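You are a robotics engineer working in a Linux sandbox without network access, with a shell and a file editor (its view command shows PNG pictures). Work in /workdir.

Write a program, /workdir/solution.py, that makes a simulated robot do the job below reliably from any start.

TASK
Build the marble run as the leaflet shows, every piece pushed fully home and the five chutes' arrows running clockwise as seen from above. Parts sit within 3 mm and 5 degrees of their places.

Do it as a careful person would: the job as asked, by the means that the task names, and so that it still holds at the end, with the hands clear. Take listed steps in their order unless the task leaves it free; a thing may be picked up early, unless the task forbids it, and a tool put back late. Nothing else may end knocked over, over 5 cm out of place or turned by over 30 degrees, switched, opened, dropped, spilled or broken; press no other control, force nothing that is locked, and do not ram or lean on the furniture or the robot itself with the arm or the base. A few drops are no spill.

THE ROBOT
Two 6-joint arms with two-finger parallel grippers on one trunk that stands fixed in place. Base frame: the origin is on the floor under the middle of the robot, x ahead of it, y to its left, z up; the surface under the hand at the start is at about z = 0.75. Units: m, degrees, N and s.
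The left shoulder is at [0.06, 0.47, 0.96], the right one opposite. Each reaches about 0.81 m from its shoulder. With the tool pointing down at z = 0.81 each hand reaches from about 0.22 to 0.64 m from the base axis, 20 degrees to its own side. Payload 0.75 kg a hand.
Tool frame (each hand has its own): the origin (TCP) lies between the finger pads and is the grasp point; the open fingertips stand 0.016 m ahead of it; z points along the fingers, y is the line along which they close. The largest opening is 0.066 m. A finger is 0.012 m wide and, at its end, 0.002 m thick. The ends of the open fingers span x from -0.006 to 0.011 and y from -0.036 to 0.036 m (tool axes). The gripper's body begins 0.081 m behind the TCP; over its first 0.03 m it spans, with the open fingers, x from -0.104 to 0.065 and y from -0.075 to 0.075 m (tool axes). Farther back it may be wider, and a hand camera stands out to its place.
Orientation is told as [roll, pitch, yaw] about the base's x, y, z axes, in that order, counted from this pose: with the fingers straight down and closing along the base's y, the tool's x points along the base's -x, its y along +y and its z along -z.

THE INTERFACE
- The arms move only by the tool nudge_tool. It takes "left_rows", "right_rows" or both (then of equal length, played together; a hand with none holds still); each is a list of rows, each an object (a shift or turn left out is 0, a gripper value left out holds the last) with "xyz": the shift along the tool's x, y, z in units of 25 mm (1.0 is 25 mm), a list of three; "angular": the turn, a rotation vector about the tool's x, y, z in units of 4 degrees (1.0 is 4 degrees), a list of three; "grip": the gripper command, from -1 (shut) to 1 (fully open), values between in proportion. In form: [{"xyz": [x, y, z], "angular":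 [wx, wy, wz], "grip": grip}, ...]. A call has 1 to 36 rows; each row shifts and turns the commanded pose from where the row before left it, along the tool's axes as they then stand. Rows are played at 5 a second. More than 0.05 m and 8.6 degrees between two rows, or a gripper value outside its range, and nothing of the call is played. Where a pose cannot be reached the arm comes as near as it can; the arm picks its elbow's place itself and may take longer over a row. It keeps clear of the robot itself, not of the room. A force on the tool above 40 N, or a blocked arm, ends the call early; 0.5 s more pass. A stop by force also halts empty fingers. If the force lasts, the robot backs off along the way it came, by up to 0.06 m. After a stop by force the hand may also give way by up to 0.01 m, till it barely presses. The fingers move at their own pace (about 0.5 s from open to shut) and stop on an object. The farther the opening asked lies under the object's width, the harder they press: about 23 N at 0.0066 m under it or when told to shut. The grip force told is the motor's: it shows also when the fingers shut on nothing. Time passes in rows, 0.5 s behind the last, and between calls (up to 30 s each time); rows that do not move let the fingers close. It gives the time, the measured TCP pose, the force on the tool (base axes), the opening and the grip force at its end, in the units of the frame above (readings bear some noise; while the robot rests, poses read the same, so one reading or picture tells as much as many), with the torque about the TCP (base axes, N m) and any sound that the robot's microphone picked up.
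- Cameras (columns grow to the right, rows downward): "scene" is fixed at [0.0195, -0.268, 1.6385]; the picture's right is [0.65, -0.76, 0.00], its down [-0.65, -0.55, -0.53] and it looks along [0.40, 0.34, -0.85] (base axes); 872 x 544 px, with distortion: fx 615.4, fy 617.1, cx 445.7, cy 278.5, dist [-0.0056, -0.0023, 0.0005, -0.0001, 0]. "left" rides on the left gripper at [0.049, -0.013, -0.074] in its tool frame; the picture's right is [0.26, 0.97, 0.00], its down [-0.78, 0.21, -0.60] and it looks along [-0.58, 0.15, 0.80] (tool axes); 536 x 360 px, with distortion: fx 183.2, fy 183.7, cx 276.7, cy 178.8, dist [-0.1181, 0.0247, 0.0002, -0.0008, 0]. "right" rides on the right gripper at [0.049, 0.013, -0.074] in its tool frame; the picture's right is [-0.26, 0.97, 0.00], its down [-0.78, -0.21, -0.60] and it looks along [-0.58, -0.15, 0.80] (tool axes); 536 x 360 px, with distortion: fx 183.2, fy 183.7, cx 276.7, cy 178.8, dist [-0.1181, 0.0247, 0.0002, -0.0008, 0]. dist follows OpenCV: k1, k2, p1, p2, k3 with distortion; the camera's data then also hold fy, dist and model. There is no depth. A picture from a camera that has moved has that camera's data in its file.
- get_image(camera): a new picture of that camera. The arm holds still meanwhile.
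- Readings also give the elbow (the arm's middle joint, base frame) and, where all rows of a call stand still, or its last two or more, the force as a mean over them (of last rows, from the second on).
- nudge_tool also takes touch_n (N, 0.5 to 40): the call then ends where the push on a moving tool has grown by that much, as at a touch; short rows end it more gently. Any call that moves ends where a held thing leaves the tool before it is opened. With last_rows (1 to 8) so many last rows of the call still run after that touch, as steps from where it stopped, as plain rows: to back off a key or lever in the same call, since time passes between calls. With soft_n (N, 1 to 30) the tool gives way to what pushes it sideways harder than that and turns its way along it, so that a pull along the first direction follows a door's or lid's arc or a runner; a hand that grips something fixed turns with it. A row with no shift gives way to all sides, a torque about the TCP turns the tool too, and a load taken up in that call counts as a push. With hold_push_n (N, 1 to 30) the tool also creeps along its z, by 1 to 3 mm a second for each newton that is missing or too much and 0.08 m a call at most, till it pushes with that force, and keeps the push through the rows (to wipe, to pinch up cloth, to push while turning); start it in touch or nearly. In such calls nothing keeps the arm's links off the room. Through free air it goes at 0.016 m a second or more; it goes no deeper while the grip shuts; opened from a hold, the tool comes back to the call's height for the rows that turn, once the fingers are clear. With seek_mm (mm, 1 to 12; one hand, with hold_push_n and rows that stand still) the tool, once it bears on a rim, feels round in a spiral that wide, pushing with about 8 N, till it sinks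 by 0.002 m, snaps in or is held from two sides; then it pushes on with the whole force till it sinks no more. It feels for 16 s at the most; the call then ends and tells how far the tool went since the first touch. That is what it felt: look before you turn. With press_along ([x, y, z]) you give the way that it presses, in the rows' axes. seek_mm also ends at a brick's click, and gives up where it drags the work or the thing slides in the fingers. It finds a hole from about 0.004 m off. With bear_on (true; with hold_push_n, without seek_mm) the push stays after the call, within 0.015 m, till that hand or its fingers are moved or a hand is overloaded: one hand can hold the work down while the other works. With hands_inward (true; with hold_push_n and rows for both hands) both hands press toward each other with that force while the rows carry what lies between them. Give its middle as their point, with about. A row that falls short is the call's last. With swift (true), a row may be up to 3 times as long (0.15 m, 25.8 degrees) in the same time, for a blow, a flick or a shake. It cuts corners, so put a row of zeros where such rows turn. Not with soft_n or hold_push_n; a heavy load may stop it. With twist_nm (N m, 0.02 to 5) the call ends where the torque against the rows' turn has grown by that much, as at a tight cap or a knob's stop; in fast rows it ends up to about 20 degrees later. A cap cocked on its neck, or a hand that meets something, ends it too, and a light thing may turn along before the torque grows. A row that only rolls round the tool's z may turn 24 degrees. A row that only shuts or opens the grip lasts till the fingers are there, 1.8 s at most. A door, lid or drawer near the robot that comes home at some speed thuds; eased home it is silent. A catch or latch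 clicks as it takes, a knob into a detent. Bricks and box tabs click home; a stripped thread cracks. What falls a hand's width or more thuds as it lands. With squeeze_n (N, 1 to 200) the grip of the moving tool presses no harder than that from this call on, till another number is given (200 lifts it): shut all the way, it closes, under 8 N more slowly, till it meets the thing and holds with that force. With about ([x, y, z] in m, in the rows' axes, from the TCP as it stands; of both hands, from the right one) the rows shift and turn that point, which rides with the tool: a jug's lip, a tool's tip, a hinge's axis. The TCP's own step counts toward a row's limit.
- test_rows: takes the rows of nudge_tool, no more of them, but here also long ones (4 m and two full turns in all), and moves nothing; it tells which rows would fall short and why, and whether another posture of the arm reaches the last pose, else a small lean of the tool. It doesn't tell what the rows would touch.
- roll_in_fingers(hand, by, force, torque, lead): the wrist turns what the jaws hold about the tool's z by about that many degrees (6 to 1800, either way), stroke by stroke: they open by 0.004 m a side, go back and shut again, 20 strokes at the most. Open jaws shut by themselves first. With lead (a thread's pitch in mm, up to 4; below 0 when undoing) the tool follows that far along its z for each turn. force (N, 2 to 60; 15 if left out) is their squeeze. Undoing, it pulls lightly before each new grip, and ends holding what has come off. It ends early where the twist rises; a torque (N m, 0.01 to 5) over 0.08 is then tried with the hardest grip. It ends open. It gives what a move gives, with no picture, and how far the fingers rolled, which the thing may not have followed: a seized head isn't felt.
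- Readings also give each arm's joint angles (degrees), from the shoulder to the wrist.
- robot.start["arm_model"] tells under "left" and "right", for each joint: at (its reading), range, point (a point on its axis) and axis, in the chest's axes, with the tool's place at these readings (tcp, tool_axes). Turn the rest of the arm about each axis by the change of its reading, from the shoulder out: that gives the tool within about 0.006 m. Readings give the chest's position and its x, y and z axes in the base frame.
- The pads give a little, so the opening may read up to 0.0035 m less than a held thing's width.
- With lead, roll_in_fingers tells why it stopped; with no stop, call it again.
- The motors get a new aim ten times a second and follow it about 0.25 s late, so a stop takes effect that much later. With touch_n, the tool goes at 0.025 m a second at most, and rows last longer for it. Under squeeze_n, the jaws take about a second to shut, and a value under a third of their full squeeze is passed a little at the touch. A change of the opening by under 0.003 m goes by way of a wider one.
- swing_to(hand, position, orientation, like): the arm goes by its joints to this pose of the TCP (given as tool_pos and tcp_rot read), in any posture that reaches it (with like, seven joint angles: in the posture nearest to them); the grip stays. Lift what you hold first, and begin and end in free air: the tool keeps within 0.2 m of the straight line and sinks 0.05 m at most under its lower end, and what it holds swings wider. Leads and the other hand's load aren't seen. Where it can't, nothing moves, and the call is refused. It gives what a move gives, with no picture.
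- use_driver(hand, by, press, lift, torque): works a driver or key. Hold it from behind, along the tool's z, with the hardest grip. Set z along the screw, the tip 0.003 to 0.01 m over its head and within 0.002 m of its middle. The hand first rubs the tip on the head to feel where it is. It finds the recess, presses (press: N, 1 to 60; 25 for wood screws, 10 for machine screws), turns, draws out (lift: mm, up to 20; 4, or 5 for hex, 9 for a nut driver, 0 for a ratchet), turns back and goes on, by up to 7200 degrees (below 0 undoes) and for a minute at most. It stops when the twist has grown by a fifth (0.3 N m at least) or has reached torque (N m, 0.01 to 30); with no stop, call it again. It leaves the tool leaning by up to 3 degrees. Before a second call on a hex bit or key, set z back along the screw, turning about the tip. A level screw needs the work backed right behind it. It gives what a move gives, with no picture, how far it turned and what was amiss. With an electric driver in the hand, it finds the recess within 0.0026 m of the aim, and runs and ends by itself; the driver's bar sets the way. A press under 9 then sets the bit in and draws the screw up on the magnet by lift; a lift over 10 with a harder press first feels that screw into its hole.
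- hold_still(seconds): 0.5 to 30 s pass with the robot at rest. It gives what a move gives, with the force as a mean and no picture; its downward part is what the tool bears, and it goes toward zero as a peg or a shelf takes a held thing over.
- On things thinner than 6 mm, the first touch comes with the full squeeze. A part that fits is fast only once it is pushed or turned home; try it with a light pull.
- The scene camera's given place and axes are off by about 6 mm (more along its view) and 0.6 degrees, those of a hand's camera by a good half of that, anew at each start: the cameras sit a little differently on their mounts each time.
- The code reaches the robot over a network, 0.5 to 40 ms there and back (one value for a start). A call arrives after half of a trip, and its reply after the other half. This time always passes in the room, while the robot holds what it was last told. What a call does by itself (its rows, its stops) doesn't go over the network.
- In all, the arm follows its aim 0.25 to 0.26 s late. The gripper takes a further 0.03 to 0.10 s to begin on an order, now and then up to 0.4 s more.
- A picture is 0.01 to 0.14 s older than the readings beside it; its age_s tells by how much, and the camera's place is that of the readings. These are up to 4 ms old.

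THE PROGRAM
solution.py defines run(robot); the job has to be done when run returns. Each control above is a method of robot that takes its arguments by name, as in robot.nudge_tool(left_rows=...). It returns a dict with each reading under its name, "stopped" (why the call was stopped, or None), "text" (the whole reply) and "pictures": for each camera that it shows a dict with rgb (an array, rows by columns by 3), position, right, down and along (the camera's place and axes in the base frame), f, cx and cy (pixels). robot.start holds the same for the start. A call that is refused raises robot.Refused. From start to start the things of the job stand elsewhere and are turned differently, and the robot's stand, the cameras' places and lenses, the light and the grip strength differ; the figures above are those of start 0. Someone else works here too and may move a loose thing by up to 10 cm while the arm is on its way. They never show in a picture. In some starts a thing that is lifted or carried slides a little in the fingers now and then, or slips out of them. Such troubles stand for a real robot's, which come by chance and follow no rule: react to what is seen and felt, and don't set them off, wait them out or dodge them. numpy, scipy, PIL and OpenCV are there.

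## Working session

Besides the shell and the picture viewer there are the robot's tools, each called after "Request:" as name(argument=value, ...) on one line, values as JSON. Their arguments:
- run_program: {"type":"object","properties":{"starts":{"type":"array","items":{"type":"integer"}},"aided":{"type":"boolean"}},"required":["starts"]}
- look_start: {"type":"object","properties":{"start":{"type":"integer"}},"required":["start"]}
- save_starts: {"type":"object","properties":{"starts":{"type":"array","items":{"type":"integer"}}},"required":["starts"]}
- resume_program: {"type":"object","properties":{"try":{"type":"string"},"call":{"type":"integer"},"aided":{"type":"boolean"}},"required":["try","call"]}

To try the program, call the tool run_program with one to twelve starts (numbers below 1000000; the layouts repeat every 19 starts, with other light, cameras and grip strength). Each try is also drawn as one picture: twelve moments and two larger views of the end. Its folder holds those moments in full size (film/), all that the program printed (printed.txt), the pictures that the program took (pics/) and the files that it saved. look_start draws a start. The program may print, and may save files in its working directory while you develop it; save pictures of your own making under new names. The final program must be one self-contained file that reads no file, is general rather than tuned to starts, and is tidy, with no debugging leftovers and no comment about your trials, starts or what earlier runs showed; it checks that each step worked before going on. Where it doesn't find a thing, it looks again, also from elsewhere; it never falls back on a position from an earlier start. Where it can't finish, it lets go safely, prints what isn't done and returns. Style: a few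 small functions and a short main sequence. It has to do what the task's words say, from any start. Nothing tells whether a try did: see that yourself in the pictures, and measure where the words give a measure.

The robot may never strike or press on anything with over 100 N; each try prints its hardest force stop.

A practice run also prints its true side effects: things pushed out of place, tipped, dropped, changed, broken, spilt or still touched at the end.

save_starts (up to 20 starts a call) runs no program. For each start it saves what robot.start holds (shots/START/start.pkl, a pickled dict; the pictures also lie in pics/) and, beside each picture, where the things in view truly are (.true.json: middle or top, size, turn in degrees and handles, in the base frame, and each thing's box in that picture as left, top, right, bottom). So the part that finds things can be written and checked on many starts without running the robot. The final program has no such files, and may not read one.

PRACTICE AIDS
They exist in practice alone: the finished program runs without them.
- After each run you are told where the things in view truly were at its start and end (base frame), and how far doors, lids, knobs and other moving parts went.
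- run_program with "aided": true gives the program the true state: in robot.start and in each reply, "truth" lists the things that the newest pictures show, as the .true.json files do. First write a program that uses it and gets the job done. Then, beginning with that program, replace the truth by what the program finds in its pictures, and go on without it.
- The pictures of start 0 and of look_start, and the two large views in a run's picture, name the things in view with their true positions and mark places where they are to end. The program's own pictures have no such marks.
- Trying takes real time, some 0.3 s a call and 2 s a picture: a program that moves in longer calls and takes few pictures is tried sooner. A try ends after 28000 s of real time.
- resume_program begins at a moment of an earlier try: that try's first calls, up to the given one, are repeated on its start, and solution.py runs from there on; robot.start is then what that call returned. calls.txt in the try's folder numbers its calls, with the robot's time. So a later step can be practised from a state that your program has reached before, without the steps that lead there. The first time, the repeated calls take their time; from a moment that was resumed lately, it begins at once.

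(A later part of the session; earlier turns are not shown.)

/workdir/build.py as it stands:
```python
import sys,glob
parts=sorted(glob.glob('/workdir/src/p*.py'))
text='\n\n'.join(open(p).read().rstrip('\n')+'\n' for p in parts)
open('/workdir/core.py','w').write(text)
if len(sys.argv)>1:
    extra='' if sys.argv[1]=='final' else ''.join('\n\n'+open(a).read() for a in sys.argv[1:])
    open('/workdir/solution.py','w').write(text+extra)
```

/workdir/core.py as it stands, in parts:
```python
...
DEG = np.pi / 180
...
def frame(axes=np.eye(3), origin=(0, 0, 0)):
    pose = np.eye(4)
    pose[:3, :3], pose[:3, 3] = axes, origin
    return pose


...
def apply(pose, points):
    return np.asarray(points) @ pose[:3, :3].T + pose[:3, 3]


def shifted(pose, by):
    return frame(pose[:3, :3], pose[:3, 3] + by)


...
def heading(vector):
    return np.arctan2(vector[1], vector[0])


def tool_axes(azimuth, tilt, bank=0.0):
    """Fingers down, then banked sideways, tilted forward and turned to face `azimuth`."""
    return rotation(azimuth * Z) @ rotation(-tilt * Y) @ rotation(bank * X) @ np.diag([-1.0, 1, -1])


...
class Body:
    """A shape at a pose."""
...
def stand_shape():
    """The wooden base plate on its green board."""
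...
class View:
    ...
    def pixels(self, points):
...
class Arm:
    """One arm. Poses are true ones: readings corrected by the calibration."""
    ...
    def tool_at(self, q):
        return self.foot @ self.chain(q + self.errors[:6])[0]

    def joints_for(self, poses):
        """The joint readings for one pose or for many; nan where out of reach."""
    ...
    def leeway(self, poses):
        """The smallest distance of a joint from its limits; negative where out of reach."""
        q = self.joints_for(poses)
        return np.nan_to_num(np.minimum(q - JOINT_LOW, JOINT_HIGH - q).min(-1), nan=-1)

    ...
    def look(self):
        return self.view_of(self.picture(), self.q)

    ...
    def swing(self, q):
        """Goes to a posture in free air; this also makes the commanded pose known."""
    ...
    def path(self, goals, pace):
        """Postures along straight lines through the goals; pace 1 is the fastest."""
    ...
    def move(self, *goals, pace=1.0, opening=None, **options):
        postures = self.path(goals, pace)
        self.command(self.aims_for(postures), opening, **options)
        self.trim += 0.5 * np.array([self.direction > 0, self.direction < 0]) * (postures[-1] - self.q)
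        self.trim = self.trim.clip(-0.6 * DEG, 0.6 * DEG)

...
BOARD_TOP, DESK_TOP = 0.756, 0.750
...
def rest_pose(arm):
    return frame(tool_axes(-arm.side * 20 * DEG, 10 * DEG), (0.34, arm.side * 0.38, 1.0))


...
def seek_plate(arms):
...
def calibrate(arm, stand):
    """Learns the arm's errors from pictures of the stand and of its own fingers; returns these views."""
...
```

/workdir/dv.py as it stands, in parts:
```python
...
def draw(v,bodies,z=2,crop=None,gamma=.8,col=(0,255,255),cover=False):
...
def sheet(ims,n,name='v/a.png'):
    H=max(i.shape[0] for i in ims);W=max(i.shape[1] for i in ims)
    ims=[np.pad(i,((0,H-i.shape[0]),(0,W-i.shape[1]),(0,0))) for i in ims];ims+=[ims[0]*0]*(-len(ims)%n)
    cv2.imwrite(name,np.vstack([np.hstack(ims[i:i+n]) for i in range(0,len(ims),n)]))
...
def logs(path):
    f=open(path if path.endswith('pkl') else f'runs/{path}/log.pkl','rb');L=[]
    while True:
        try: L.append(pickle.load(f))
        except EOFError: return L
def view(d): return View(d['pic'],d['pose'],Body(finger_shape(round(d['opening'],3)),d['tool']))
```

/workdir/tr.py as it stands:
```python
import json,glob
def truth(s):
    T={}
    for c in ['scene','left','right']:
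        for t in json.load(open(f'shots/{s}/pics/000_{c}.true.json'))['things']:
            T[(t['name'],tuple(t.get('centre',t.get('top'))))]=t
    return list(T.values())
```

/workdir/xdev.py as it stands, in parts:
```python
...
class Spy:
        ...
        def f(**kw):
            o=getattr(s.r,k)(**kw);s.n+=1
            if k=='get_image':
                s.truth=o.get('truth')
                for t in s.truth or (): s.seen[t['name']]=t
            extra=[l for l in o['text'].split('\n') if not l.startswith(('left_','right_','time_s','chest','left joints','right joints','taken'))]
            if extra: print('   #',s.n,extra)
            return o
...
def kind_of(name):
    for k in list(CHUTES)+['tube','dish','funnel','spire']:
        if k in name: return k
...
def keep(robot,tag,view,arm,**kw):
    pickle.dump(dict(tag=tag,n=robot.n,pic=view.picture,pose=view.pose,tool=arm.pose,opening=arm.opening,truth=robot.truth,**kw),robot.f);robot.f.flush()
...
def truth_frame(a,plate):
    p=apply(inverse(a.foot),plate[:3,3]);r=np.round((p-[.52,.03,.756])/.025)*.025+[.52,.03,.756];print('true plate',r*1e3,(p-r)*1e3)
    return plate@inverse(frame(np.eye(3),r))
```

View /workdir/v/a.png

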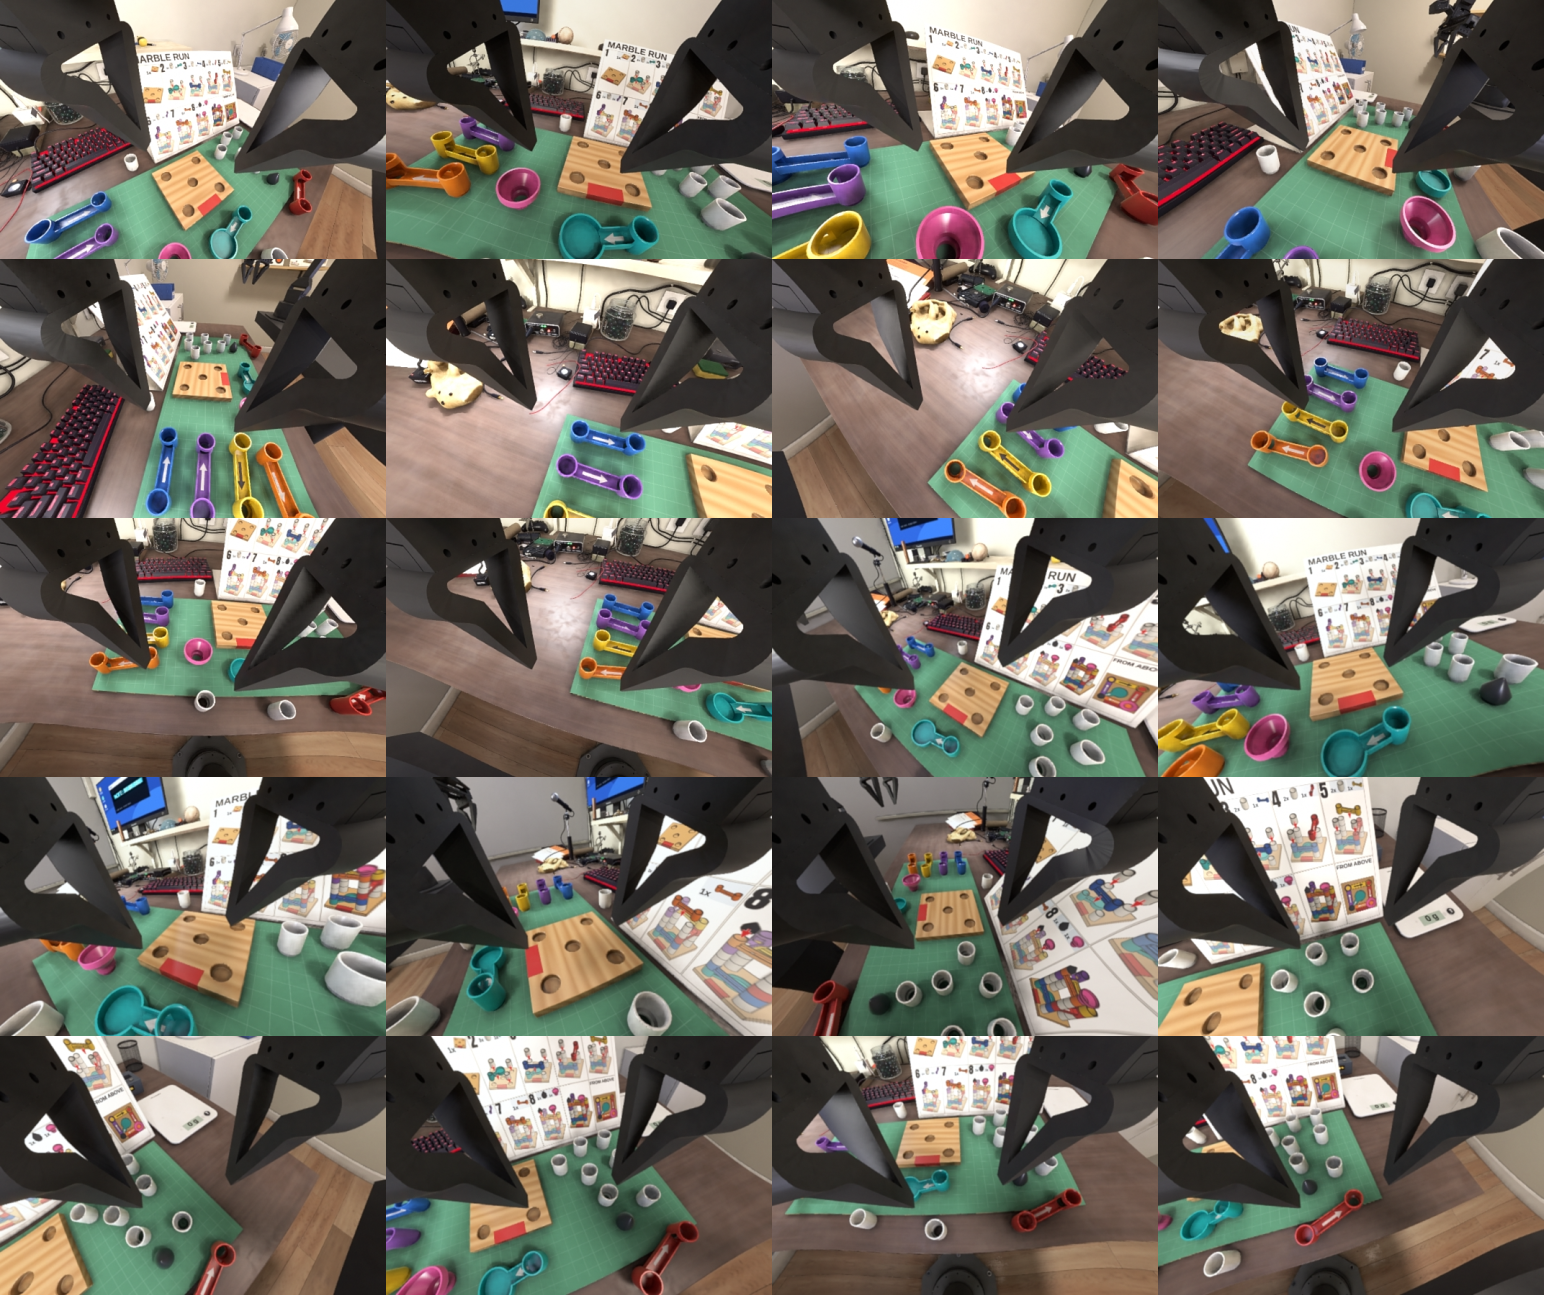

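```bash
cd /workdir; cat > x4.py <<'E'
def run(robot):
    robot=Spy(robot);arms=[Arm(robot,h) for h in ('left','right')]
    for a in arms: a.swing(a.joints_for(rest_pose(a)))
    plate=seek_plate(arms);stand=Body(stand_shape(),plate)
    for a in arms:
        qs=[];pic=a.picture
        def spy(): qs.append(a.q);return pic()
        a.picture=spy;vs=calibrate(a,stand);a.picture=pic
        for v,q in zip(vs,qs):
            pickle.dump(dict(tag='cal',arm=a.name,q=q,errors=a.errors,pic=v.picture,pose=v.pose,tool=a.tool_at(q),opening=a.opening,plate=plate),robot.f)
    robot.f.flush()
    T=robot.start['truth']
    if any('funnel' in t['name'] and t['tilt']>30 for t in T):
        W=truth_frame(arms[0],plate)
        for t in T:
            if kind_of(t['name']) in ('funnel','dish','spire','yellow') or t['tilt']>30:
                c=apply(W,t['centre']);a=arms[int(c[1]<0)]
                for az,tilt,d,h in ((0,5,-.02,.075),(-60,45,.05,.075),(20,42,.05,.075),(80,45,.05,.075)):
                    az=heading(c-a.shoulder)+az*DEG*a.side;g=frame(tool_axes(az,tilt*DEG),[c[0]-d*np.cos(az),c[1]-d*np.sin(az),BOARD_TOP+h])
                    if a.leeway(g)<5*DEG or np.isnan(a.path([shifted(g,.05*Z),g],1)).any() or apply(g,[0,0,-.2])[0]<.2: continue
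                    a.move(shifted(g,.05*Z),g);keep(robot,'close',a.look(),a,plate=plate,W=W,thing=t);a.move(shifted(g,.06*Z))
                a.move(rest_pose(a))
E
python build.py xdev.py x4.py; python - <<'E'
from tr import truth
for s in range(19):
    print(s,[(t['name'][:8],t['centre'],t['yaw'],t['tilt'],t['foot_top_z']) for t in truth(s) if t.get('tilt',0)>7], [t['name'] for t in truth(s) if 'fun' in t['name'] or 'spire' in t['name']])
E
```

```text
0 [('column t', [0.287, 0.061, 0.765], -95.0, 90, [0.746, 0.785])] []
1 [('column t', [0.328, -0.175, 0.765], -102.0, 90, [0.746, 0.785]), ('column t', [0.323, 0.066, 0.765], 101.0, 90, [0.743, 0.788])] []
2 [('finish d', [0.316, -0.013, 0.774], 89.0, 19, [0.744, 0.805]), ('column t', [0.663, 0.09, 0.765], -79.0, 90, [0.746, 0.785])] []
3 [] []
4 [('column t', [0.618, 0.053, 0.766], -94.0, 91, [0.746, 0.786])] []
5 [('column t', [0.271, -0.177, 0.765], 89.0, 90, [0.746, 0.785])] []
6 [] []
7 [('column t', [0.276, -0.01, 0.765], -85.0, 90, [0.743, 0.788])] []
8 [('column t', [0.66, 0.098, 0.765], -93.0, 90, [0.746, 0.785])] []
9 [('column t', [0.271, -0.233, 0.766], -86.0, 91, [0.746, 0.786])] []
10 [] []
11 [('column t', [0.264, -0.228, 0.774], 177.0, 17, [0.746, 0.801])] []
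12 [('column t', [0.272, 0.021, 0.766], -90.0, 91, [0.743, 0.789])] []
13 [] []
14 [('blue chu', [0.593, 0.257, 0.769], -110.0, 90, [0.749, 0.789]), ('orange c', [0.234, 0.374, 0.766], 85.0, 90, [0.75, 0.782])] []
15 [] []
16 [] []
17 [] []
18 [('column t', [0.271, -0.134, 0.765], 94.0, 90, [0.746, 0.785])] []
```

Request:
run_program(starts=[0,1,2,4,9,11,12,13,14], aided=true)

```text
start 0: the program ran to its end; ended at 69 s after 47 calls; force stops 0; side effects: none; picture: runs/012_start0/film.png
truly, at the start (base frame, m): finish dish middle [0.387, 0.129, 0.778], turned -87.0 degrees; blue chute middle [0.522, 0.275, 0.778], turned -175.0 degrees; red chute middle [0.375, -0.055, 0.778], turned 93.0 degrees; yellow chute middle [0.45, 0.385, 0.778], turned 88.0 degrees; purple chute middle [0.515, 0.39, 0.778], turned -92.0 degrees; orange chute middle [0.347, 0.281, 0.778], turned 85.0 degrees; column tube middle [0.585, -0.114, 0.778], turned -174.0 degrees; column tube middle [0.58, -0.063, 0.778], turned -90.0 degrees; column tube middle [0.576, -0.164, 0.778], turned 97.0 degrees; column tube middle [0.479, -0.152, 0.778], turned 91.0 degrees; column tube middle [0.336, -0.16, 0.778], turned -40.0 degrees; column tube middle [0.287, 0.061, 0.765], turned -95.0 degrees; column tube middle [0.302, -0.092, 0.772], turned 35.0 degrees; column tube middle [0.529, -0.073, 0.778], turned 1.0 degrees; column tube middle [0.642, 0.305, 0.772], turned -71.0 degrees; column tube middle [0.375, 0.434, 0.778], turned -73.0 degrees
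truly, at the end (base frame, m): finish dish middle [0.387, 0.129, 0.778], turned -87.0 degrees; blue chute middle [0.522, 0.275, 0.778], turned -175.0 degrees; red chute middle [0.375, -0.055, 0.778], turned 93.0 degrees; yellow chute middle [0.45, 0.385, 0.778], turned 88.0 degrees; purple chute middle [0.515, 0.39, 0.778], turned -92.0 degrees; orange chute middle [0.347, 0.281, 0.778], turned 85.0 degrees; column tube middle [0.585, -0.114, 0.778], turned -174.0 degrees; column tube middle [0.58, -0.063, 0.778], turned -90.0 degrees; column tube middle [0.576, -0.164, 0.778], turned 97.0 degrees; column tube middle [0.479, -0.152, 0.778], turned 91.0 degrees; column tube middle [0.336, -0.16, 0.778], turned -40.0 degrees; column tube middle [0.287, 0.061, 0.765], turned -95.0 degrees; column tube middle [0.302, -0.092, 0.772], turned 35.0 degrees; column tube middle [0.529, -0.073, 0.778], turned 1.0 degrees; column tube middle [0.642, 0.305, 0.772], turned -71.0 degrees; column tube middle [0.375, 0.434, 0.778], turned -73.0 degrees

start 1: the program ran to its end; ended at 68 s after 47 calls; force stops 0; side effects: none; picture: runs/012_start1/film.png
truly, at the start (base frame, m): finish dish middle [0.412, -0.071, 0.778], turned 4.0 degrees; blue chute middle [0.63, 0.235, 0.778], turned -88.0 degrees; red chute middle [0.425, -0.205, 0.778], turned 93.0 degrees; yellow chute middle [0.425, 0.189, 0.778], turned -175.0 degrees; purple chute middle [0.532, 0.327, 0.775], turned -140.0 degrees; orange chute middle [0.415, 0.321, 0.775], turned 108.0 degrees; column tube middle [0.63, -0.15, 0.778], turned -90.0 degrees; column tube middle [0.63, -0.213, 0.778], turned -90.0 degrees; column tube middle [0.587, -0.298, 0.778], turned -62.0 degrees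; column tube middle [0.56, -0.162, 0.778], turned 22.0 degrees; column tube middle [0.397, 0.02, 0.778], turned 72.0 degrees; column tube middle [0.516, -0.215, 0.778], turned 2.0 degrees; column tube middle [0.457, 0.018, 0.778], turned 94.0 degrees; column tube middle [0.328, -0.175, 0.765], turned -102.0 degrees; column tube middle [0.59, 0.091, 0.778], turned -114.0 degrees; column tube middle [0.323, 0.066, 0.765], turned 101.0 degrees
truly, at the end (base frame, m): finish dish middle [0.412, -0.071, 0.778], turned 4.0 degrees; blue chute middle [0.63, 0.235, 0.778], turned -88.0 degrees; red chute middle [0.425, -0.205, 0.778], turned 93.0 degrees; yellow chute middle [0.425, 0.189, 0.778], turned -175.0 degrees; purple chute middle [0.532, 0.327, 0.775], turned -140.0 degrees; orange chute middle [0.415, 0.321, 0.775], turned 108.0 degrees; column tube middle [0.63, -0.15, 0.778], turned -90.0 degrees; column tube middle [0.63, -0.213, 0.778], turned -90.0 degrees; column tube middle [0.587, -0.298, 0.778], turned -62.0 degrees; column tube middle [0.56, -0.162, 0.778], turned 22.0 degrees; column tube middle [0.397, 0.02, 0.778], turned 72.0 degrees; column tube middle [0.516, -0.215, 0.778], turned 2.0 degrees; column tube middle [0.457, 0.018, 0.778], turned 94.0 degrees; column tube middle [0.328, -0.175, 0.765], turned -102.0 degrees; column tube middle [0.59, 0.091, 0.778], turned -114.0 degrees; column tube middle [0.323, 0.066, 0.765], turned 101.0 degrees

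start 2: the program ran to its end; ended at 68 s after 47 calls; force stops 0; side effects: none; picture: runs/012_start2/film.png
truly, at the start (base frame, m): finish dish middle [0.316, -0.013, 0.774], turned 89.0 degrees; blue chute middle [0.58, 0.235, 0.778], turned -88.0 degrees; red chute middle [0.355, -0.291, 0.778], turned 96.0 degrees; yellow chute middle [0.463, 0.294, 0.775], turned -97.0 degrees; purple chute middle [0.52, 0.151, 0.778], turned 90.0 degrees; orange chute middle [0.354, 0.263, 0.778], turned -110.0 degrees; column tube middle [0.58, -0.15, 0.778], turned -90.0 degrees; column tube middle [0.58, -0.213, 0.778], turned -90.0 degrees; column tube middle [0.559, -0.273, 0.778], turned 3.0 degrees; column tube middle [0.448, -0.297, 0.778], turned 177.0 degrees; column tube middle [0.461, -0.223, 0.778], turned -42.0 degrees; column tube middle [0.317, -0.109, 0.772], turned 130.0 degrees; column tube middle [0.311, -0.181, 0.772], turned 155.0 degrees; column tube middle [0.396, -0.045, 0.778], turned -47.0 degrees; column tube middle [0.663, 0.09, 0.765], turned -79.0 degrees; column tube middle [0.445, 0.125, 0.778], turned -126.0 degrees
truly, at the end (base frame, m): finish dish middle [0.316, -0.013, 0.774], turned 89.0 degrees; blue chute middle [0.58, 0.235, 0.778], turned -88.0 degrees; red chute middle [0.355, -0.291, 0.778], turned 96.0 degrees; yellow chute middle [0.463, 0.294, 0.775], turned -97.0 degrees; purple chute middle [0.52, 0.151, 0.778], turned 90.0 degrees; orange chute middle [0.354, 0.263, 0.778], turned -110.0 degrees; column tube middle [0.58, -0.15, 0.778], turned -90.0 degrees; column tube middle [0.58, -0.213, 0.778], turned -90.0 degrees; column tube middle [0.559, -0.273, 0.778], turned 3.0 degrees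; column tube middle [0.448, -0.297, 0.778], turned 177.0 degrees; column tube middle [0.461, -0.223, 0.778], turned -42.0 degrees; column tube middle [0.317, -0.109, 0.772], turned 130.0 degrees; column tube middle [0.311, -0.181, 0.772], turned 155.0 degrees; column tube middle [0.396, -0.045, 0.778], turned -47.0 degrees; column tube middle [0.663, 0.09, 0.765], turned -79.0 degrees; column tube middle [0.445, 0.125, 0.778], turned -126.0 degrees

start 4: the program ran to its end; ended at 74 s after 50 calls; force stops 0; side effects: none; picture: runs/012_start4/film.png
truly, at the start (base frame, m): finish dish middle [0.3, -0.047, 0.776], turned 20.0 degrees; blue chute middle [0.53, 0.185, 0.778], turned -88.0 degrees; red chute middle [0.318, -0.359, 0.777], turned 178.0 degrees; yellow chute middle [0.4, 0.185, 0.778], turned 88.0 degrees; purple chute middle [0.465, 0.19, 0.778], turned -92.0 degrees; orange chute middle [0.33, 0.185, 0.778], turned -87.0 degrees; column tube middle [0.53, -0.2, 0.778], turned -90.0 degrees; column tube middle [0.53, -0.263, 0.778], turned -90.0 degrees; column tube middle [0.496, -0.369, 0.778], turned 43.0 degrees; column tube middle [0.369, -0.205, 0.778], turned -96.0 degrees; column tube middle [0.464, -0.263, 0.778], turned -90.0 degrees; column tube middle [0.255, -0.249, 0.772], turned 177.0 degrees; column tube middle [0.421, -0.317, 0.778], turned 119.0 degrees; column tube middle [0.398, -0.263, 0.778], turned -90.0 degrees; column tube middle [0.618, 0.053, 0.766], turned -94.0 degrees; column tube middle [0.331, -0.131, 0.778], turned -62.0 degrees
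truly, at the end (base frame, m): finish dish middle [0.3, -0.047, 0.776], turned 20.0 degrees; blue chute middle [0.53, 0.185, 0.778], turned -88.0 degrees; red chute middle [0.318, -0.359, 0.777], turned 178.0 degrees; yellow chute middle [0.4, 0.185, 0.778], turned 88.0 degrees; purple chute middle [0.465, 0.19, 0.778], turned -92.0 degrees; orange chute middle [0.33, 0.185, 0.778], turned -87.0 degrees; column tube middle [0.53, -0.2, 0.778], turned -90.0 degrees; column tube middle [0.53, -0.263, 0.778], turned -90.0 degrees; column tube middle [0.496, -0.369, 0.778], turned 43.0 degrees; column tube middle [0.369, -0.205, 0.778], turned -96.0 degrees; column tube middle [0.464, -0.263, 0.778], turned -90.0 degrees; column tube middle [0.255, -0.249, 0.772], turned 177.0 degrees; column tube middle [0.421, -0.317, 0.778], turned 119.0 degrees; column tube middle [0.398, -0.263, 0.778], turned -90.0 degrees; column tube middle [0.618, 0.053, 0.766], turned -94.0 degrees; column tube middle [0.331, -0.131, 0.778], turned -62.0 degrees

start 9: the program ran to its end; ended at 68 s after 47 calls; force stops 0; side effects: none; picture: runs/012_start9/film.png
truly, at the start (base frame, m): finish dish middle [0.361, 0.081, 0.778], turned -71.0 degrees; blue chute middle [0.654, 0.254, 0.772], turned 95.0 degrees; red chute middle [0.38, -0.309, 0.778], turned -89.0 degrees; yellow chute middle [0.413, 0.321, 0.775], turned 111.0 degrees; purple chute middle [0.506, 0.162, 0.778], turned -49.0 degrees; orange chute middle [0.321, 0.32, 0.772], turned -101.0 degrees; column tube middle [0.566, -0.162, 0.778], turned 59.0 degrees; column tube middle [0.58, -0.213, 0.778], turned -90.0 degrees; column tube middle [0.526, -0.313, 0.778], turned 51.0 degrees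; column tube middle [0.411, -0.112, 0.778], turned 168.0 degrees; column tube middle [0.448, -0.166, 0.778], turned -179.0 degrees; column tube middle [0.271, -0.233, 0.766], turned -86.0 degrees; column tube middle [0.309, -0.132, 0.772], turned -2.0 degrees; column tube middle [0.506, -0.208, 0.778], turned -104.0 degrees; column tube middle [0.665, 0.09, 0.772], turned -172.0 degrees; column tube middle [0.39, -0.031, 0.778], turned -166.0 degrees
truly, at the end (base frame, m): finish dish middle [0.361, 0.081, 0.778], turned -71.0 degrees; blue chute middle [0.654, 0.254, 0.772], turned 95.0 degrees; red chute middle [0.38, -0.309, 0.778], turned -89.0 degrees; yellow chute middle [0.413, 0.321, 0.775], turned 111.0 degrees; purple chute middle [0.506, 0.162, 0.778], turned -49.0 degrees; orange chute middle [0.321, 0.32, 0.772], turned -101.0 degrees; column tube middle [0.566, -0.162, 0.778], turned 59.0 degrees; column tube middle [0.58, -0.213, 0.778], turned -90.0 degrees; column tube middle [0.526, -0.313, 0.778], turned 51.0 degrees; column tube middle [0.411, -0.112, 0.778], turned 168.0 degrees; column tube middle [0.271, -0.233, 0.766], turned -86.0 degrees; column tube middle [0.309, -0.132, 0.772], turned -2.0 degrees; column tube middle [0.506, -0.208, 0.778], turned -104.0 degrees; column tube middle [0.665, 0.09, 0.772], turned -172.0 degrees; column tube middle [0.39, -0.031, 0.778], turned -166.0 degrees; marble funnel middle [0.311, -0.032, 0.772], turned 178.0 degrees

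start 11: the program ran to its end; ended at 68 s after 47 calls; force stops 0; side effects: none; picture: runs/012_start11/film.png
truly, at the start (base frame, m): finish dish middle [0.284, 0.011, 0.776], turned 65.0 degrees; blue chute middle [0.53, 0.285, 0.778], turned -88.0 degrees; red chute middle [0.325, -0.155, 0.778], turned 93.0 degrees; yellow chute middle [0.4, 0.285, 0.778], turned 88.0 degrees; purple chute middle [0.471, 0.241, 0.778], turned 92.0 degrees; orange chute middle [0.256, 0.251, 0.772], turned -95.0 degrees; column tube middle [0.53, -0.1, 0.778], turned -90.0 degrees; column tube middle [0.522, -0.176, 0.778], turned -121.0 degrees; column tube middle [0.53, -0.226, 0.778], turned -90.0 degrees; column tube middle [0.464, -0.1, 0.778], turned -90.0 degrees; column tube middle [0.264, -0.228, 0.774], turned 177.0 degrees; column tube middle [0.475, -0.253, 0.778], turned -7.0 degrees; column tube middle [0.398, -0.1, 0.778], turned -90.0 degrees; column tube middle [0.398, -0.163, 0.778], turned -90.0 degrees; column tube middle [0.559, 0.151, 0.778], turned 56.0 degrees; column tube middle [0.342, 0.366, 0.777], turned 67.0 degrees
truly, at the end (base frame, m): finish dish middle [0.284, 0.011, 0.776], turned 65.0 degrees; blue chute middle [0.53, 0.285, 0.778], turned -88.0 degrees; red chute middle [0.325, -0.155, 0.778], turned 93.0 degrees; yellow chute middle [0.4, 0.285, 0.778], turned 88.0 degrees; purple chute middle [0.471, 0.241, 0.778], turned 92.0 degrees; orange chute middle [0.256, 0.251, 0.772], turned -95.0 degrees; column tube middle [0.53, -0.1, 0.778], turned -90.0 degrees; column tube middle [0.522, -0.176, 0.778], turned -121.0 degrees; column tube middle [0.53, -0.226, 0.778], turned -90.0 degrees; column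 tube middle [0.464, -0.1, 0.778], turned -90.0 degrees; column tube middle [0.264, -0.228, 0.774], turned 177.0 degrees; column tube middle [0.475, -0.253, 0.778], turned -7.0 degrees; column tube middle [0.398, -0.1, 0.778], turned -90.0 degrees; column tube middle [0.398, -0.163, 0.778], turned -90.0 degrees; column tube middle [0.559, 0.151, 0.778], turned 56.0 degrees; column tube middle [0.342, 0.366, 0.777], turned 67.0 degrees

start 12: the program ran to its end; ended at 69 s after 47 calls; force stops 0; side effects: none; picture: runs/012_start12/film.png
truly, at the start (base frame, m): finish dish middle [0.313, 0.292, 0.772], turned -89.0 degrees; blue chute middle [0.62, 0.349, 0.775], turned 121.0 degrees; red chute middle [0.406, -0.196, 0.778], turned 32.0 degrees; yellow chute middle [0.45, 0.335, 0.778], turned 88.0 degrees; purple chute middle [0.515, 0.34, 0.778], turned -92.0 degrees; orange chute middle [0.38, 0.335, 0.778], turned -87.0 degrees; column tube middle [0.536, -0.035, 0.778], turned 67.0 degrees; column tube middle [0.58, -0.113, 0.778], turned -90.0 degrees; column tube middle [0.594, -0.213, 0.778], turned -153.0 degrees; column tube middle [0.532, 0.195, 0.778], turned -59.0 degrees; column tube middle [0.514, -0.113, 0.778], turned -90.0 degrees; column tube middle [0.524, -0.182, 0.778], turned 13.0 degrees; column tube middle [0.272, 0.021, 0.766], turned -90.0 degrees; column tube middle [0.375, -0.067, 0.778], turned -161.0 degrees; column tube middle [0.649, 0.246, 0.772], turned -82.0 degrees; column tube middle [0.34, 0.185, 0.778], turned -97.0 degrees
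truly, at the end (base frame, m): finish dish middle [0.313, 0.292, 0.772], turned -89.0 degrees; blue chute middle [0.62, 0.349, 0.775], turned 121.0 degrees; red chute middle [0.406, -0.196, 0.778], turned 32.0 degrees; yellow chute middle [0.45, 0.335, 0.778], turned 88.0 degrees; purple chute middle [0.515, 0.34, 0.778], turned -92.0 degrees; orange chute middle [0.38, 0.335, 0.778], turned -87.0 degrees; column tube middle [0.536, -0.035, 0.778], turned 67.0 degrees; column tube middle [0.58, -0.113, 0.778], turned -90.0 degrees; column tube middle [0.594, -0.213, 0.778], turned -153.0 degrees; column tube middle [0.514, -0.113, 0.778], turned -90.0 degrees; column tube middle [0.524, -0.182, 0.778], turned 13.0 degrees; column tube middle [0.272, 0.021, 0.766], turned -90.0 degrees; column tube middle [0.375, -0.067, 0.778], turned -161.0 degrees; column tube middle [0.649, 0.246, 0.772], turned -82.0 degrees; column tube middle [0.34, 0.185, 0.778], turned -97.0 degrees; marble funnel middle [0.41, 0.205, 0.778], turned -90.0 degrees

start 13: the program ran to its end; ended at 68 s after 47 calls; force stops 0; side effects: none; picture: runs/012_start13/film.png
truly, at the start (base frame, m): finish dish middle [0.341, -0.036, 0.778], turned 118.0 degrees; blue chute middle [0.58, 0.235, 0.778], turned -88.0 degrees; red chute middle [0.375, -0.205, 0.778], turned 93.0 degrees; yellow chute middle [0.45, 0.235, 0.778], turned 88.0 degrees; purple chute middle [0.515, 0.24, 0.778], turned -92.0 degrees; orange chute middle [0.38, 0.235, 0.778], turned -87.0 degrees; column tube middle [0.527, -0.286, 0.778], turned 94.0 degrees; column tube middle [0.574, -0.15, 0.778], turned 99.0 degrees; column tube middle [0.58, -0.276, 0.778], turned -90.0 degrees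; column tube middle [0.482, -0.158, 0.778], turned 1.0 degrees; column tube middle [0.481, -0.224, 0.778], turned 96.0 degrees; column tube middle [0.437, -0.273, 0.778], turned 97.0 degrees; column tube middle [0.302, -0.146, 0.772], turned -179.0 degrees; column tube middle [0.363, -0.304, 0.778], turned 71.0 degrees; column tube middle [0.663, 0.102, 0.772], turned 140.0 degrees; column tube middle [0.299, 0.237, 0.772], turned 121.0 degrees
truly, at the end (base frame, m): finish dish middle [0.341, -0.036, 0.778], turned 118.0 degrees; blue chute middle [0.58, 0.235, 0.778], turned -88.0 degrees; red chute middle [0.375, -0.205, 0.778], turned 93.0 degrees; yellow chute middle [0.45, 0.235, 0.778], turned 88.0 degrees; purple chute middle [0.515, 0.24, 0.778], turned -92.0 degrees; orange chute middle [0.38, 0.235, 0.778], turned -87.0 degrees; column tube middle [0.527, -0.286, 0.778], turned 94.0 degrees; column tube middle [0.574, -0.15, 0.778], turned 99.0 degrees; column tube middle [0.58, -0.276, 0.778], turned -90.0 degrees; column tube middle [0.481, -0.224, 0.778], turned 96.0 degrees; column tube middle [0.437, -0.273, 0.778], turned 97.0 degrees; column tube middle [0.302, -0.146, 0.772], turned -179.0 degrees; column tube middle [0.363, -0.304, 0.778], turned 71.0 degrees; column tube middle [0.663, 0.102, 0.772], turned 140.0 degrees; column tube middle [0.299, 0.237, 0.772], turned 121.0 degrees; marble funnel middle [0.301, 0.094, 0.77], turned 105.0 degrees

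start 14: the program ran to its end; ended at 68 s after 47 calls; force stops 0; side effects: none; picture: runs/012_start14/film.png
truly, at the start (base frame, m): finish dish middle [0.296, 0.059, 0.778], turned 145.0 degrees; blue chute middle [0.593, 0.257, 0.769], turned -110.0 degrees; red chute middle [0.325, -0.155, 0.778], turned 93.0 degrees; yellow chute middle [0.374, 0.28, 0.778], turned -120.0 degrees; purple chute middle [0.465, 0.29, 0.778], turned -92.0 degrees; orange chute middle [0.234, 0.374, 0.766], turned 85.0 degrees; column tube middle [0.53, -0.1, 0.778], turned -90.0 degrees; column tube middle [0.53, -0.163, 0.778], turned -90.0 degrees; column tube middle [0.516, -0.259, 0.778], turned -123.0 degrees; column tube middle [0.26, -0.201, 0.772], turned -108.0 degrees; column tube middle [0.394, -0.12, 0.778], turned -12.0 degrees; column tube middle [0.411, -0.258, 0.778], turned 116.0 degrees; column tube middle [0.244, -0.112, 0.772], turned 10.0 degrees; column tube middle [0.355, -0.257, 0.778], turned -153.0 degrees; column tube middle [0.525, 0.165, 0.778], turned -90.0 degrees; column tube middle [0.458, 0.182, 0.778], turned -178.0 degrees
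truly, at the end (base frame, m): finish dish middle [0.296, 0.059, 0.778], turned 145.0 degrees; blue chute middle [0.593, 0.257, 0.769], turned -110.0 degrees; red chute middle [0.325, -0.155, 0.778], turned 93.0 degrees; yellow chute middle [0.374, 0.28, 0.778], turned -120.0 degrees; purple chute middle [0.465, 0.29, 0.778], turned -92.0 degrees; orange chute middle [0.234, 0.374, 0.766], turned 85.0 degrees; column tube middle [0.53, -0.1, 0.778], turned -90.0 degrees; column tube middle [0.53, -0.163, 0.778], turned -90.0 degrees; column tube middle [0.516, -0.259, 0.778], turned -123.0 degrees; column tube middle [0.26, -0.201, 0.772], turned -108.0 degrees; column tube middle [0.394, -0.12, 0.778], turned -12.0 degrees; column tube middle [0.411, -0.258, 0.778], turned 116.0 degrees; column tube middle [0.244, -0.112, 0.772], turned 10.0 degrees; column tube middle [0.355, -0.257, 0.778], turned -153.0 degrees; column tube middle [0.525, 0.165, 0.778], turned -90.0 degrees; column tube middle [0.458, 0.182, 0.778], turned -178.0 degrees
```

```bash
cd /workdir; python - <<'E'
from dv import *
ims=[]
for s in (14,13):
  for d in logs(f'012_start{s}'):
    if d['tag']=='close' and (s==14 or 'funnel' in d['thing']['name']):
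        v=view(d);c=v.pixels(apply(d['W'],d['thing']['centre']))
        im=draw(v,[],z=1.3,crop=(c[0]-140,c[1]-80,280,160))[::-1,::-1].copy();cv2.putText(im,str(len(ims)),(3,20),0,.7,(255,255,255),2);ims.append(im)
sheet(ims,4)
E
```

```text
Traceback (most recent call last):
  File "<stdin>", line 8, in <module>
  File "/workdir/dv.py", line 14, in sheet
    H=max(i.shape[0] for i in ims);W=max(i.shape[1] for i in ims)
ValueError: max() iterable argument is empty
```

View /workdir/v/a.png

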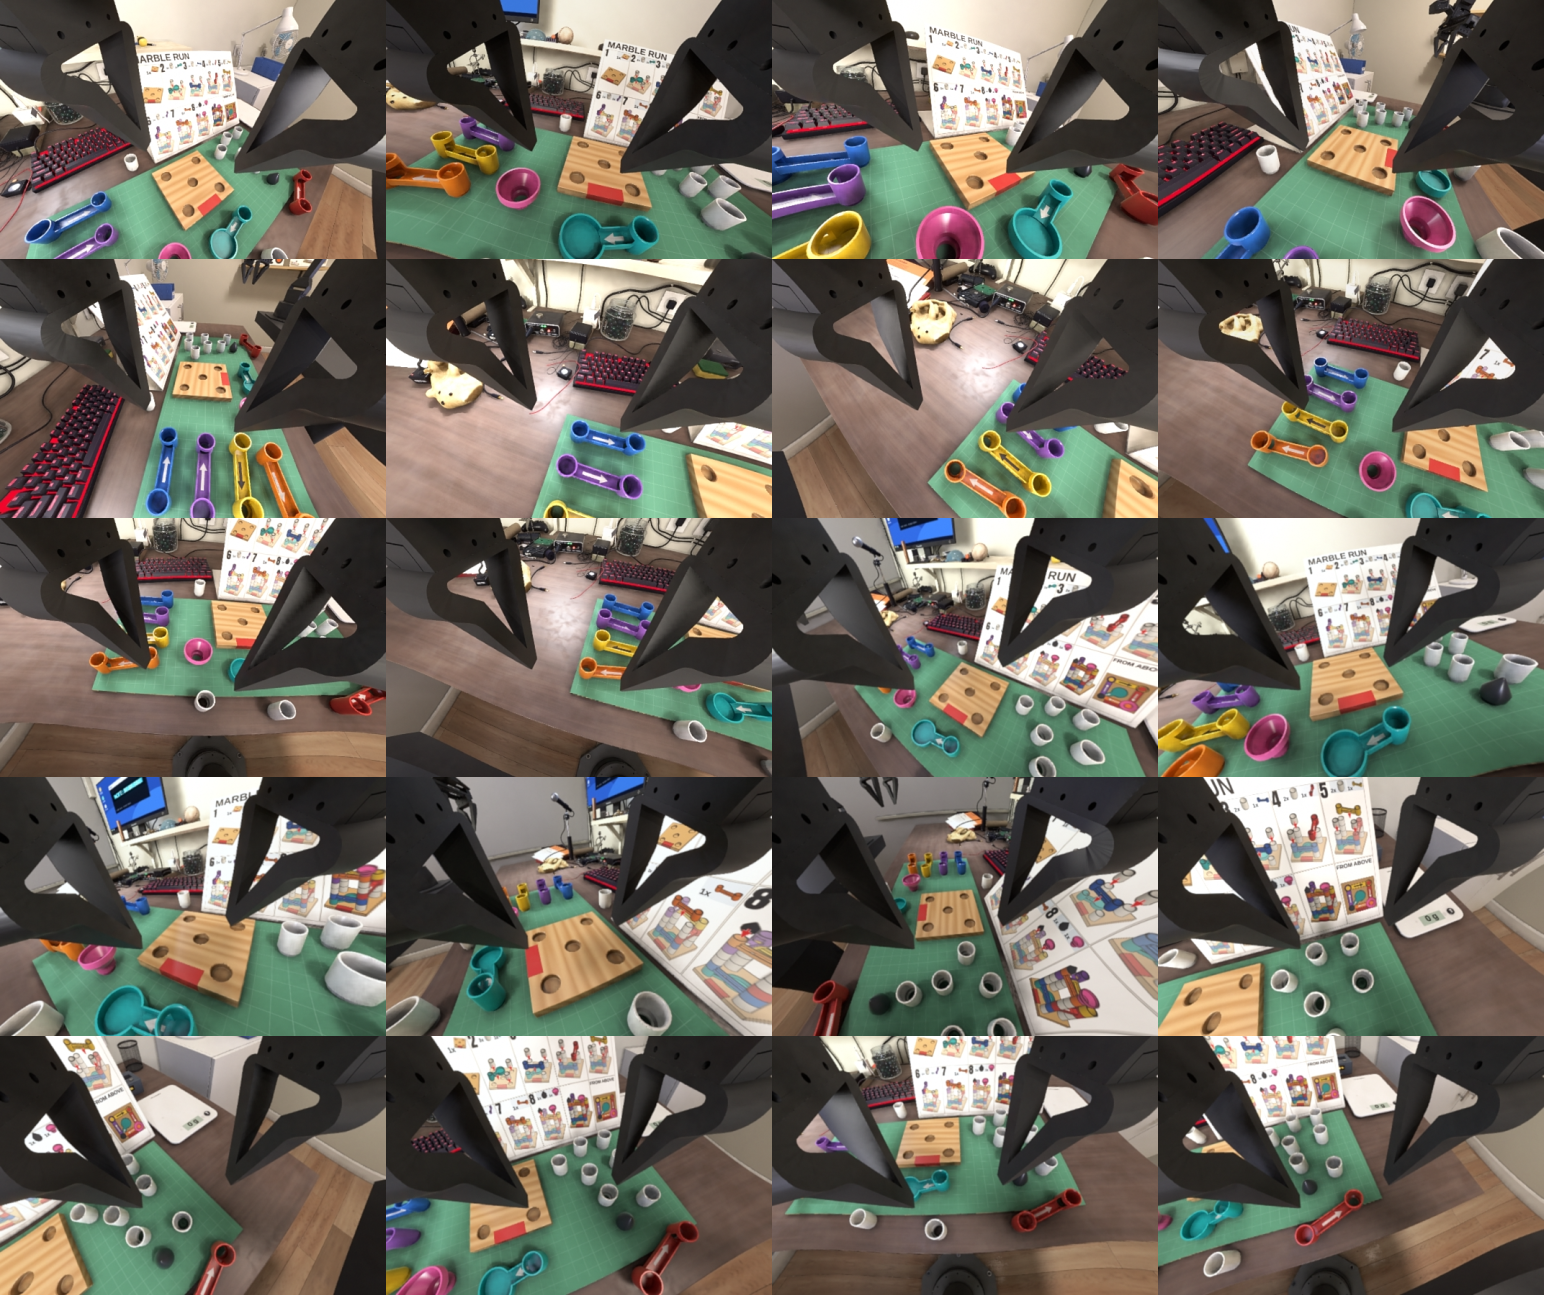

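```bash
cd /workdir; python - <<'E'
s=open('x4.py').read()
s=s.replace("T=robot.start['truth']","T=[t for t in robot.seen.values() if kind_of(t['name'])]").replace("if any('funnel' in t['name'] and t['tilt']>30 for t in T):","if 1:")
open('x4.py','w').write(s)
E
python build.py xdev.py x4.py; rm v/a.png
```

```text
(no output)
```

Request:
run_program(starts=[14,15], aided=true)

```text
start 14: the program ran to its end; ended at 169 s after 92 calls; force stops 0; side effects: none; picture: runs/013_start14/film.png
truly, at the start (base frame, m): finish dish middle [0.296, 0.059, 0.778], turned 145.0 degrees; blue chute middle [0.593, 0.257, 0.769], turned -110.0 degrees; red chute middle [0.325, -0.155, 0.778], turned 93.0 degrees; yellow chute middle [0.374, 0.28, 0.778], turned -120.0 degrees; purple chute middle [0.465, 0.29, 0.778], turned -92.0 degrees; orange chute middle [0.234, 0.374, 0.766], turned 85.0 degrees; column tube middle [0.53, -0.1, 0.778], turned -90.0 degrees; column tube middle [0.53, -0.163, 0.778], turned -90.0 degrees; column tube middle [0.516, -0.259, 0.778], turned -123.0 degrees; column tube middle [0.26, -0.201, 0.772], turned -108.0 degrees; column tube middle [0.394, -0.12, 0.778], turned -12.0 degrees; column tube middle [0.411, -0.258, 0.778], turned 116.0 degrees; column tube middle [0.244, -0.112, 0.772], turned 10.0 degrees; column tube middle [0.355, -0.257, 0.778], turned -153.0 degrees; column tube middle [0.525, 0.165, 0.778], turned -90.0 degrees; column tube middle [0.458, 0.182, 0.778], turned -178.0 degrees
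truly, at the end (base frame, m): finish dish middle [0.296, 0.059, 0.778], turned 145.0 degrees; blue chute middle [0.593, 0.257, 0.769], turned -110.0 degrees; red chute middle [0.325, -0.155, 0.778], turned 93.0 degrees; yellow chute middle [0.374, 0.28, 0.778], turned -120.0 degrees; purple chute middle [0.465, 0.29, 0.778], turned -92.0 degrees; orange chute middle [0.234, 0.374, 0.766], turned 85.0 degrees; column tube middle [0.53, -0.1, 0.778], turned -90.0 degrees; column tube middle [0.53, -0.163, 0.778], turned -90.0 degrees; column tube middle [0.516, -0.259, 0.778], turned -123.0 degrees; column tube middle [0.26, -0.201, 0.772], turned -108.0 degrees; column tube middle [0.394, -0.12, 0.778], turned -12.0 degrees; column tube middle [0.411, -0.258, 0.778], turned 116.0 degrees; column tube middle [0.244, -0.112, 0.772], turned 10.0 degrees; column tube middle [0.355, -0.257, 0.778], turned -153.0 degrees; column tube middle [0.525, 0.165, 0.778], turned -90.0 degrees; column tube middle [0.458, 0.182, 0.778], turned -178.0 degrees
true plate [470.  30. 756.] [ 8.22  8.99 10.02]

start 15: the program ran to its end; ended at 129 s after 73 calls; force stops 0; side effects: none; picture: runs/013_start15/film.png
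truly, at the start (base frame, m): finish dish middle [0.387, -0.071, 0.778], turned -87.0 degrees; blue chute middle [0.58, 0.185, 0.778], turned -88.0 degrees; red chute middle [0.358, -0.36, 0.778], turned -85.0 degrees; yellow chute middle [0.45, 0.185, 0.778], turned 88.0 degrees; purple chute middle [0.515, 0.19, 0.778], turned -92.0 degrees; orange chute middle [0.35, 0.254, 0.775], turned -63.0 degrees; column tube middle [0.58, -0.2, 0.778], turned -90.0 degrees; column tube middle [0.58, -0.263, 0.778], turned -90.0 degrees; column tube middle [0.58, -0.326, 0.778], turned -90.0 degrees; column tube middle [0.514, -0.2, 0.778], turned -90.0 degrees; column tube middle [0.514, -0.263, 0.778], turned -90.0 degrees; column tube middle [0.295, -0.229, 0.772], turned -142.0 degrees; column tube middle [0.31, -0.014, 0.772], turned 62.0 degrees; column tube middle [0.51, -0.326, 0.778], turned -20.0 degrees; column tube middle [0.604, 0.067, 0.778], turned 163.0 degrees; column tube middle [0.454, -0.197, 0.778], turned 33.0 degrees
truly, at the end (base frame, m): finish dish middle [0.387, -0.071, 0.778], turned -87.0 degrees; blue chute middle [0.58, 0.185, 0.778], turned -88.0 degrees; red chute middle [0.358, -0.36, 0.778], turned -85.0 degrees; yellow chute middle [0.45, 0.185, 0.778], turned 88.0 degrees; purple chute middle [0.515, 0.19, 0.778], turned -92.0 degrees; orange chute middle [0.35, 0.254, 0.775], turned -63.0 degrees; column tube middle [0.58, -0.2, 0.778], turned -90.0 degrees; column tube middle [0.58, -0.263, 0.778], turned -90.0 degrees; column tube middle [0.58, -0.326, 0.778], turned -90.0 degrees; column tube middle [0.514, -0.2, 0.778], turned -90.0 degrees; column tube middle [0.514, -0.263, 0.778], turned -90.0 degrees; column tube middle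 [0.295, -0.229, 0.772], turned -142.0 degrees; column tube middle [0.31, -0.014, 0.772], turned 62.0 degrees; column tube middle [0.51, -0.326, 0.778], turned -20.0 degrees; column tube middle [0.604, 0.067, 0.778], turned 163.0 degrees; column tube middle [0.454, -0.197, 0.778], turned 33.0 degrees
true plate [520. -70. 756.] [-6.41 -5.66  1.33]
   # 54 ["right hand out of reach, approached as far as the arm can: row 14 (row 14: the arm can't take that pose from this posture; short by 0.004 m and 4.0 degrees)"]
   # 67 ["left hand out of reach, approached as far as the arm can: row 13 (row 13: the arm can't take that pose from this posture; short by 0.003 m and 2.0 degrees)"]
```

```bash
cd /workdir; python - <<'E'
from dv import *
ims=[];C=[]
for s in (14,15):
  for d in logs(f'013_start{s}'):
    if d['tag']=='close' and (s==14 or 'yellow' not in d['thing']['name']):
        v=view(d);c=v.pixels(apply(d['W'],d['thing']['centre']));C.append(d)
        im=draw(v,[],z=1.1,crop=(c[0]-140,c[1]-80,280,160))[::-1,::-1].copy();cv2.putText(im,str(len(ims)),(3,20),0,.7,(255,255,255),2);ims.append(im)
sheet(ims,5);pickle.dump(C,open('close.pkl','wb'))
for t in {str(d['thing']) for d in C}: print(t)
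E
```

```text
{'name': 'blue chute', 'centre': [0.593, 0.257, 0.769], 'size': [0.132, 0.032, 0.044], 'yaw': -110.0, 'tilt': 90, 'foot_top_z': [0.749, 0.789]}
{'name': 'yellow chute', 'centre': [0.374, 0.28, 0.778], 'size': [0.132, 0.032, 0.044], 'yaw': -120.0, 'tilt': 0, 'foot_top_z': [0.756, 0.8]}
{'name': 'finish dish', 'centre': [0.296, 0.059, 0.778], 'size': [0.114, 0.054, 0.044], 'yaw': 145.0, 'tilt': 0, 'foot_top_z': [0.756, 0.8]}
{'name': 'marble funnel', 'centre': [0.226, 0.217, 0.769], 'size': [0.056, 0.056, 0.044], 'yaw': -156.0, 'tilt': 69, 'foot_top_z': [0.73, 0.808]}
{'name': 'finish dish', 'centre': [0.387, -0.071, 0.778], 'size': [0.114, 0.054, 0.044], 'yaw': -87.0, 'tilt': 0, 'foot_top_z': [0.756, 0.8]}
{'name': 'orange chute', 'centre': [0.234, 0.374, 0.766], 'size': [0.132, 0.032, 0.044], 'yaw': 85.0, 'tilt': 90, 'foot_top_z': [0.75, 0.782]}
```

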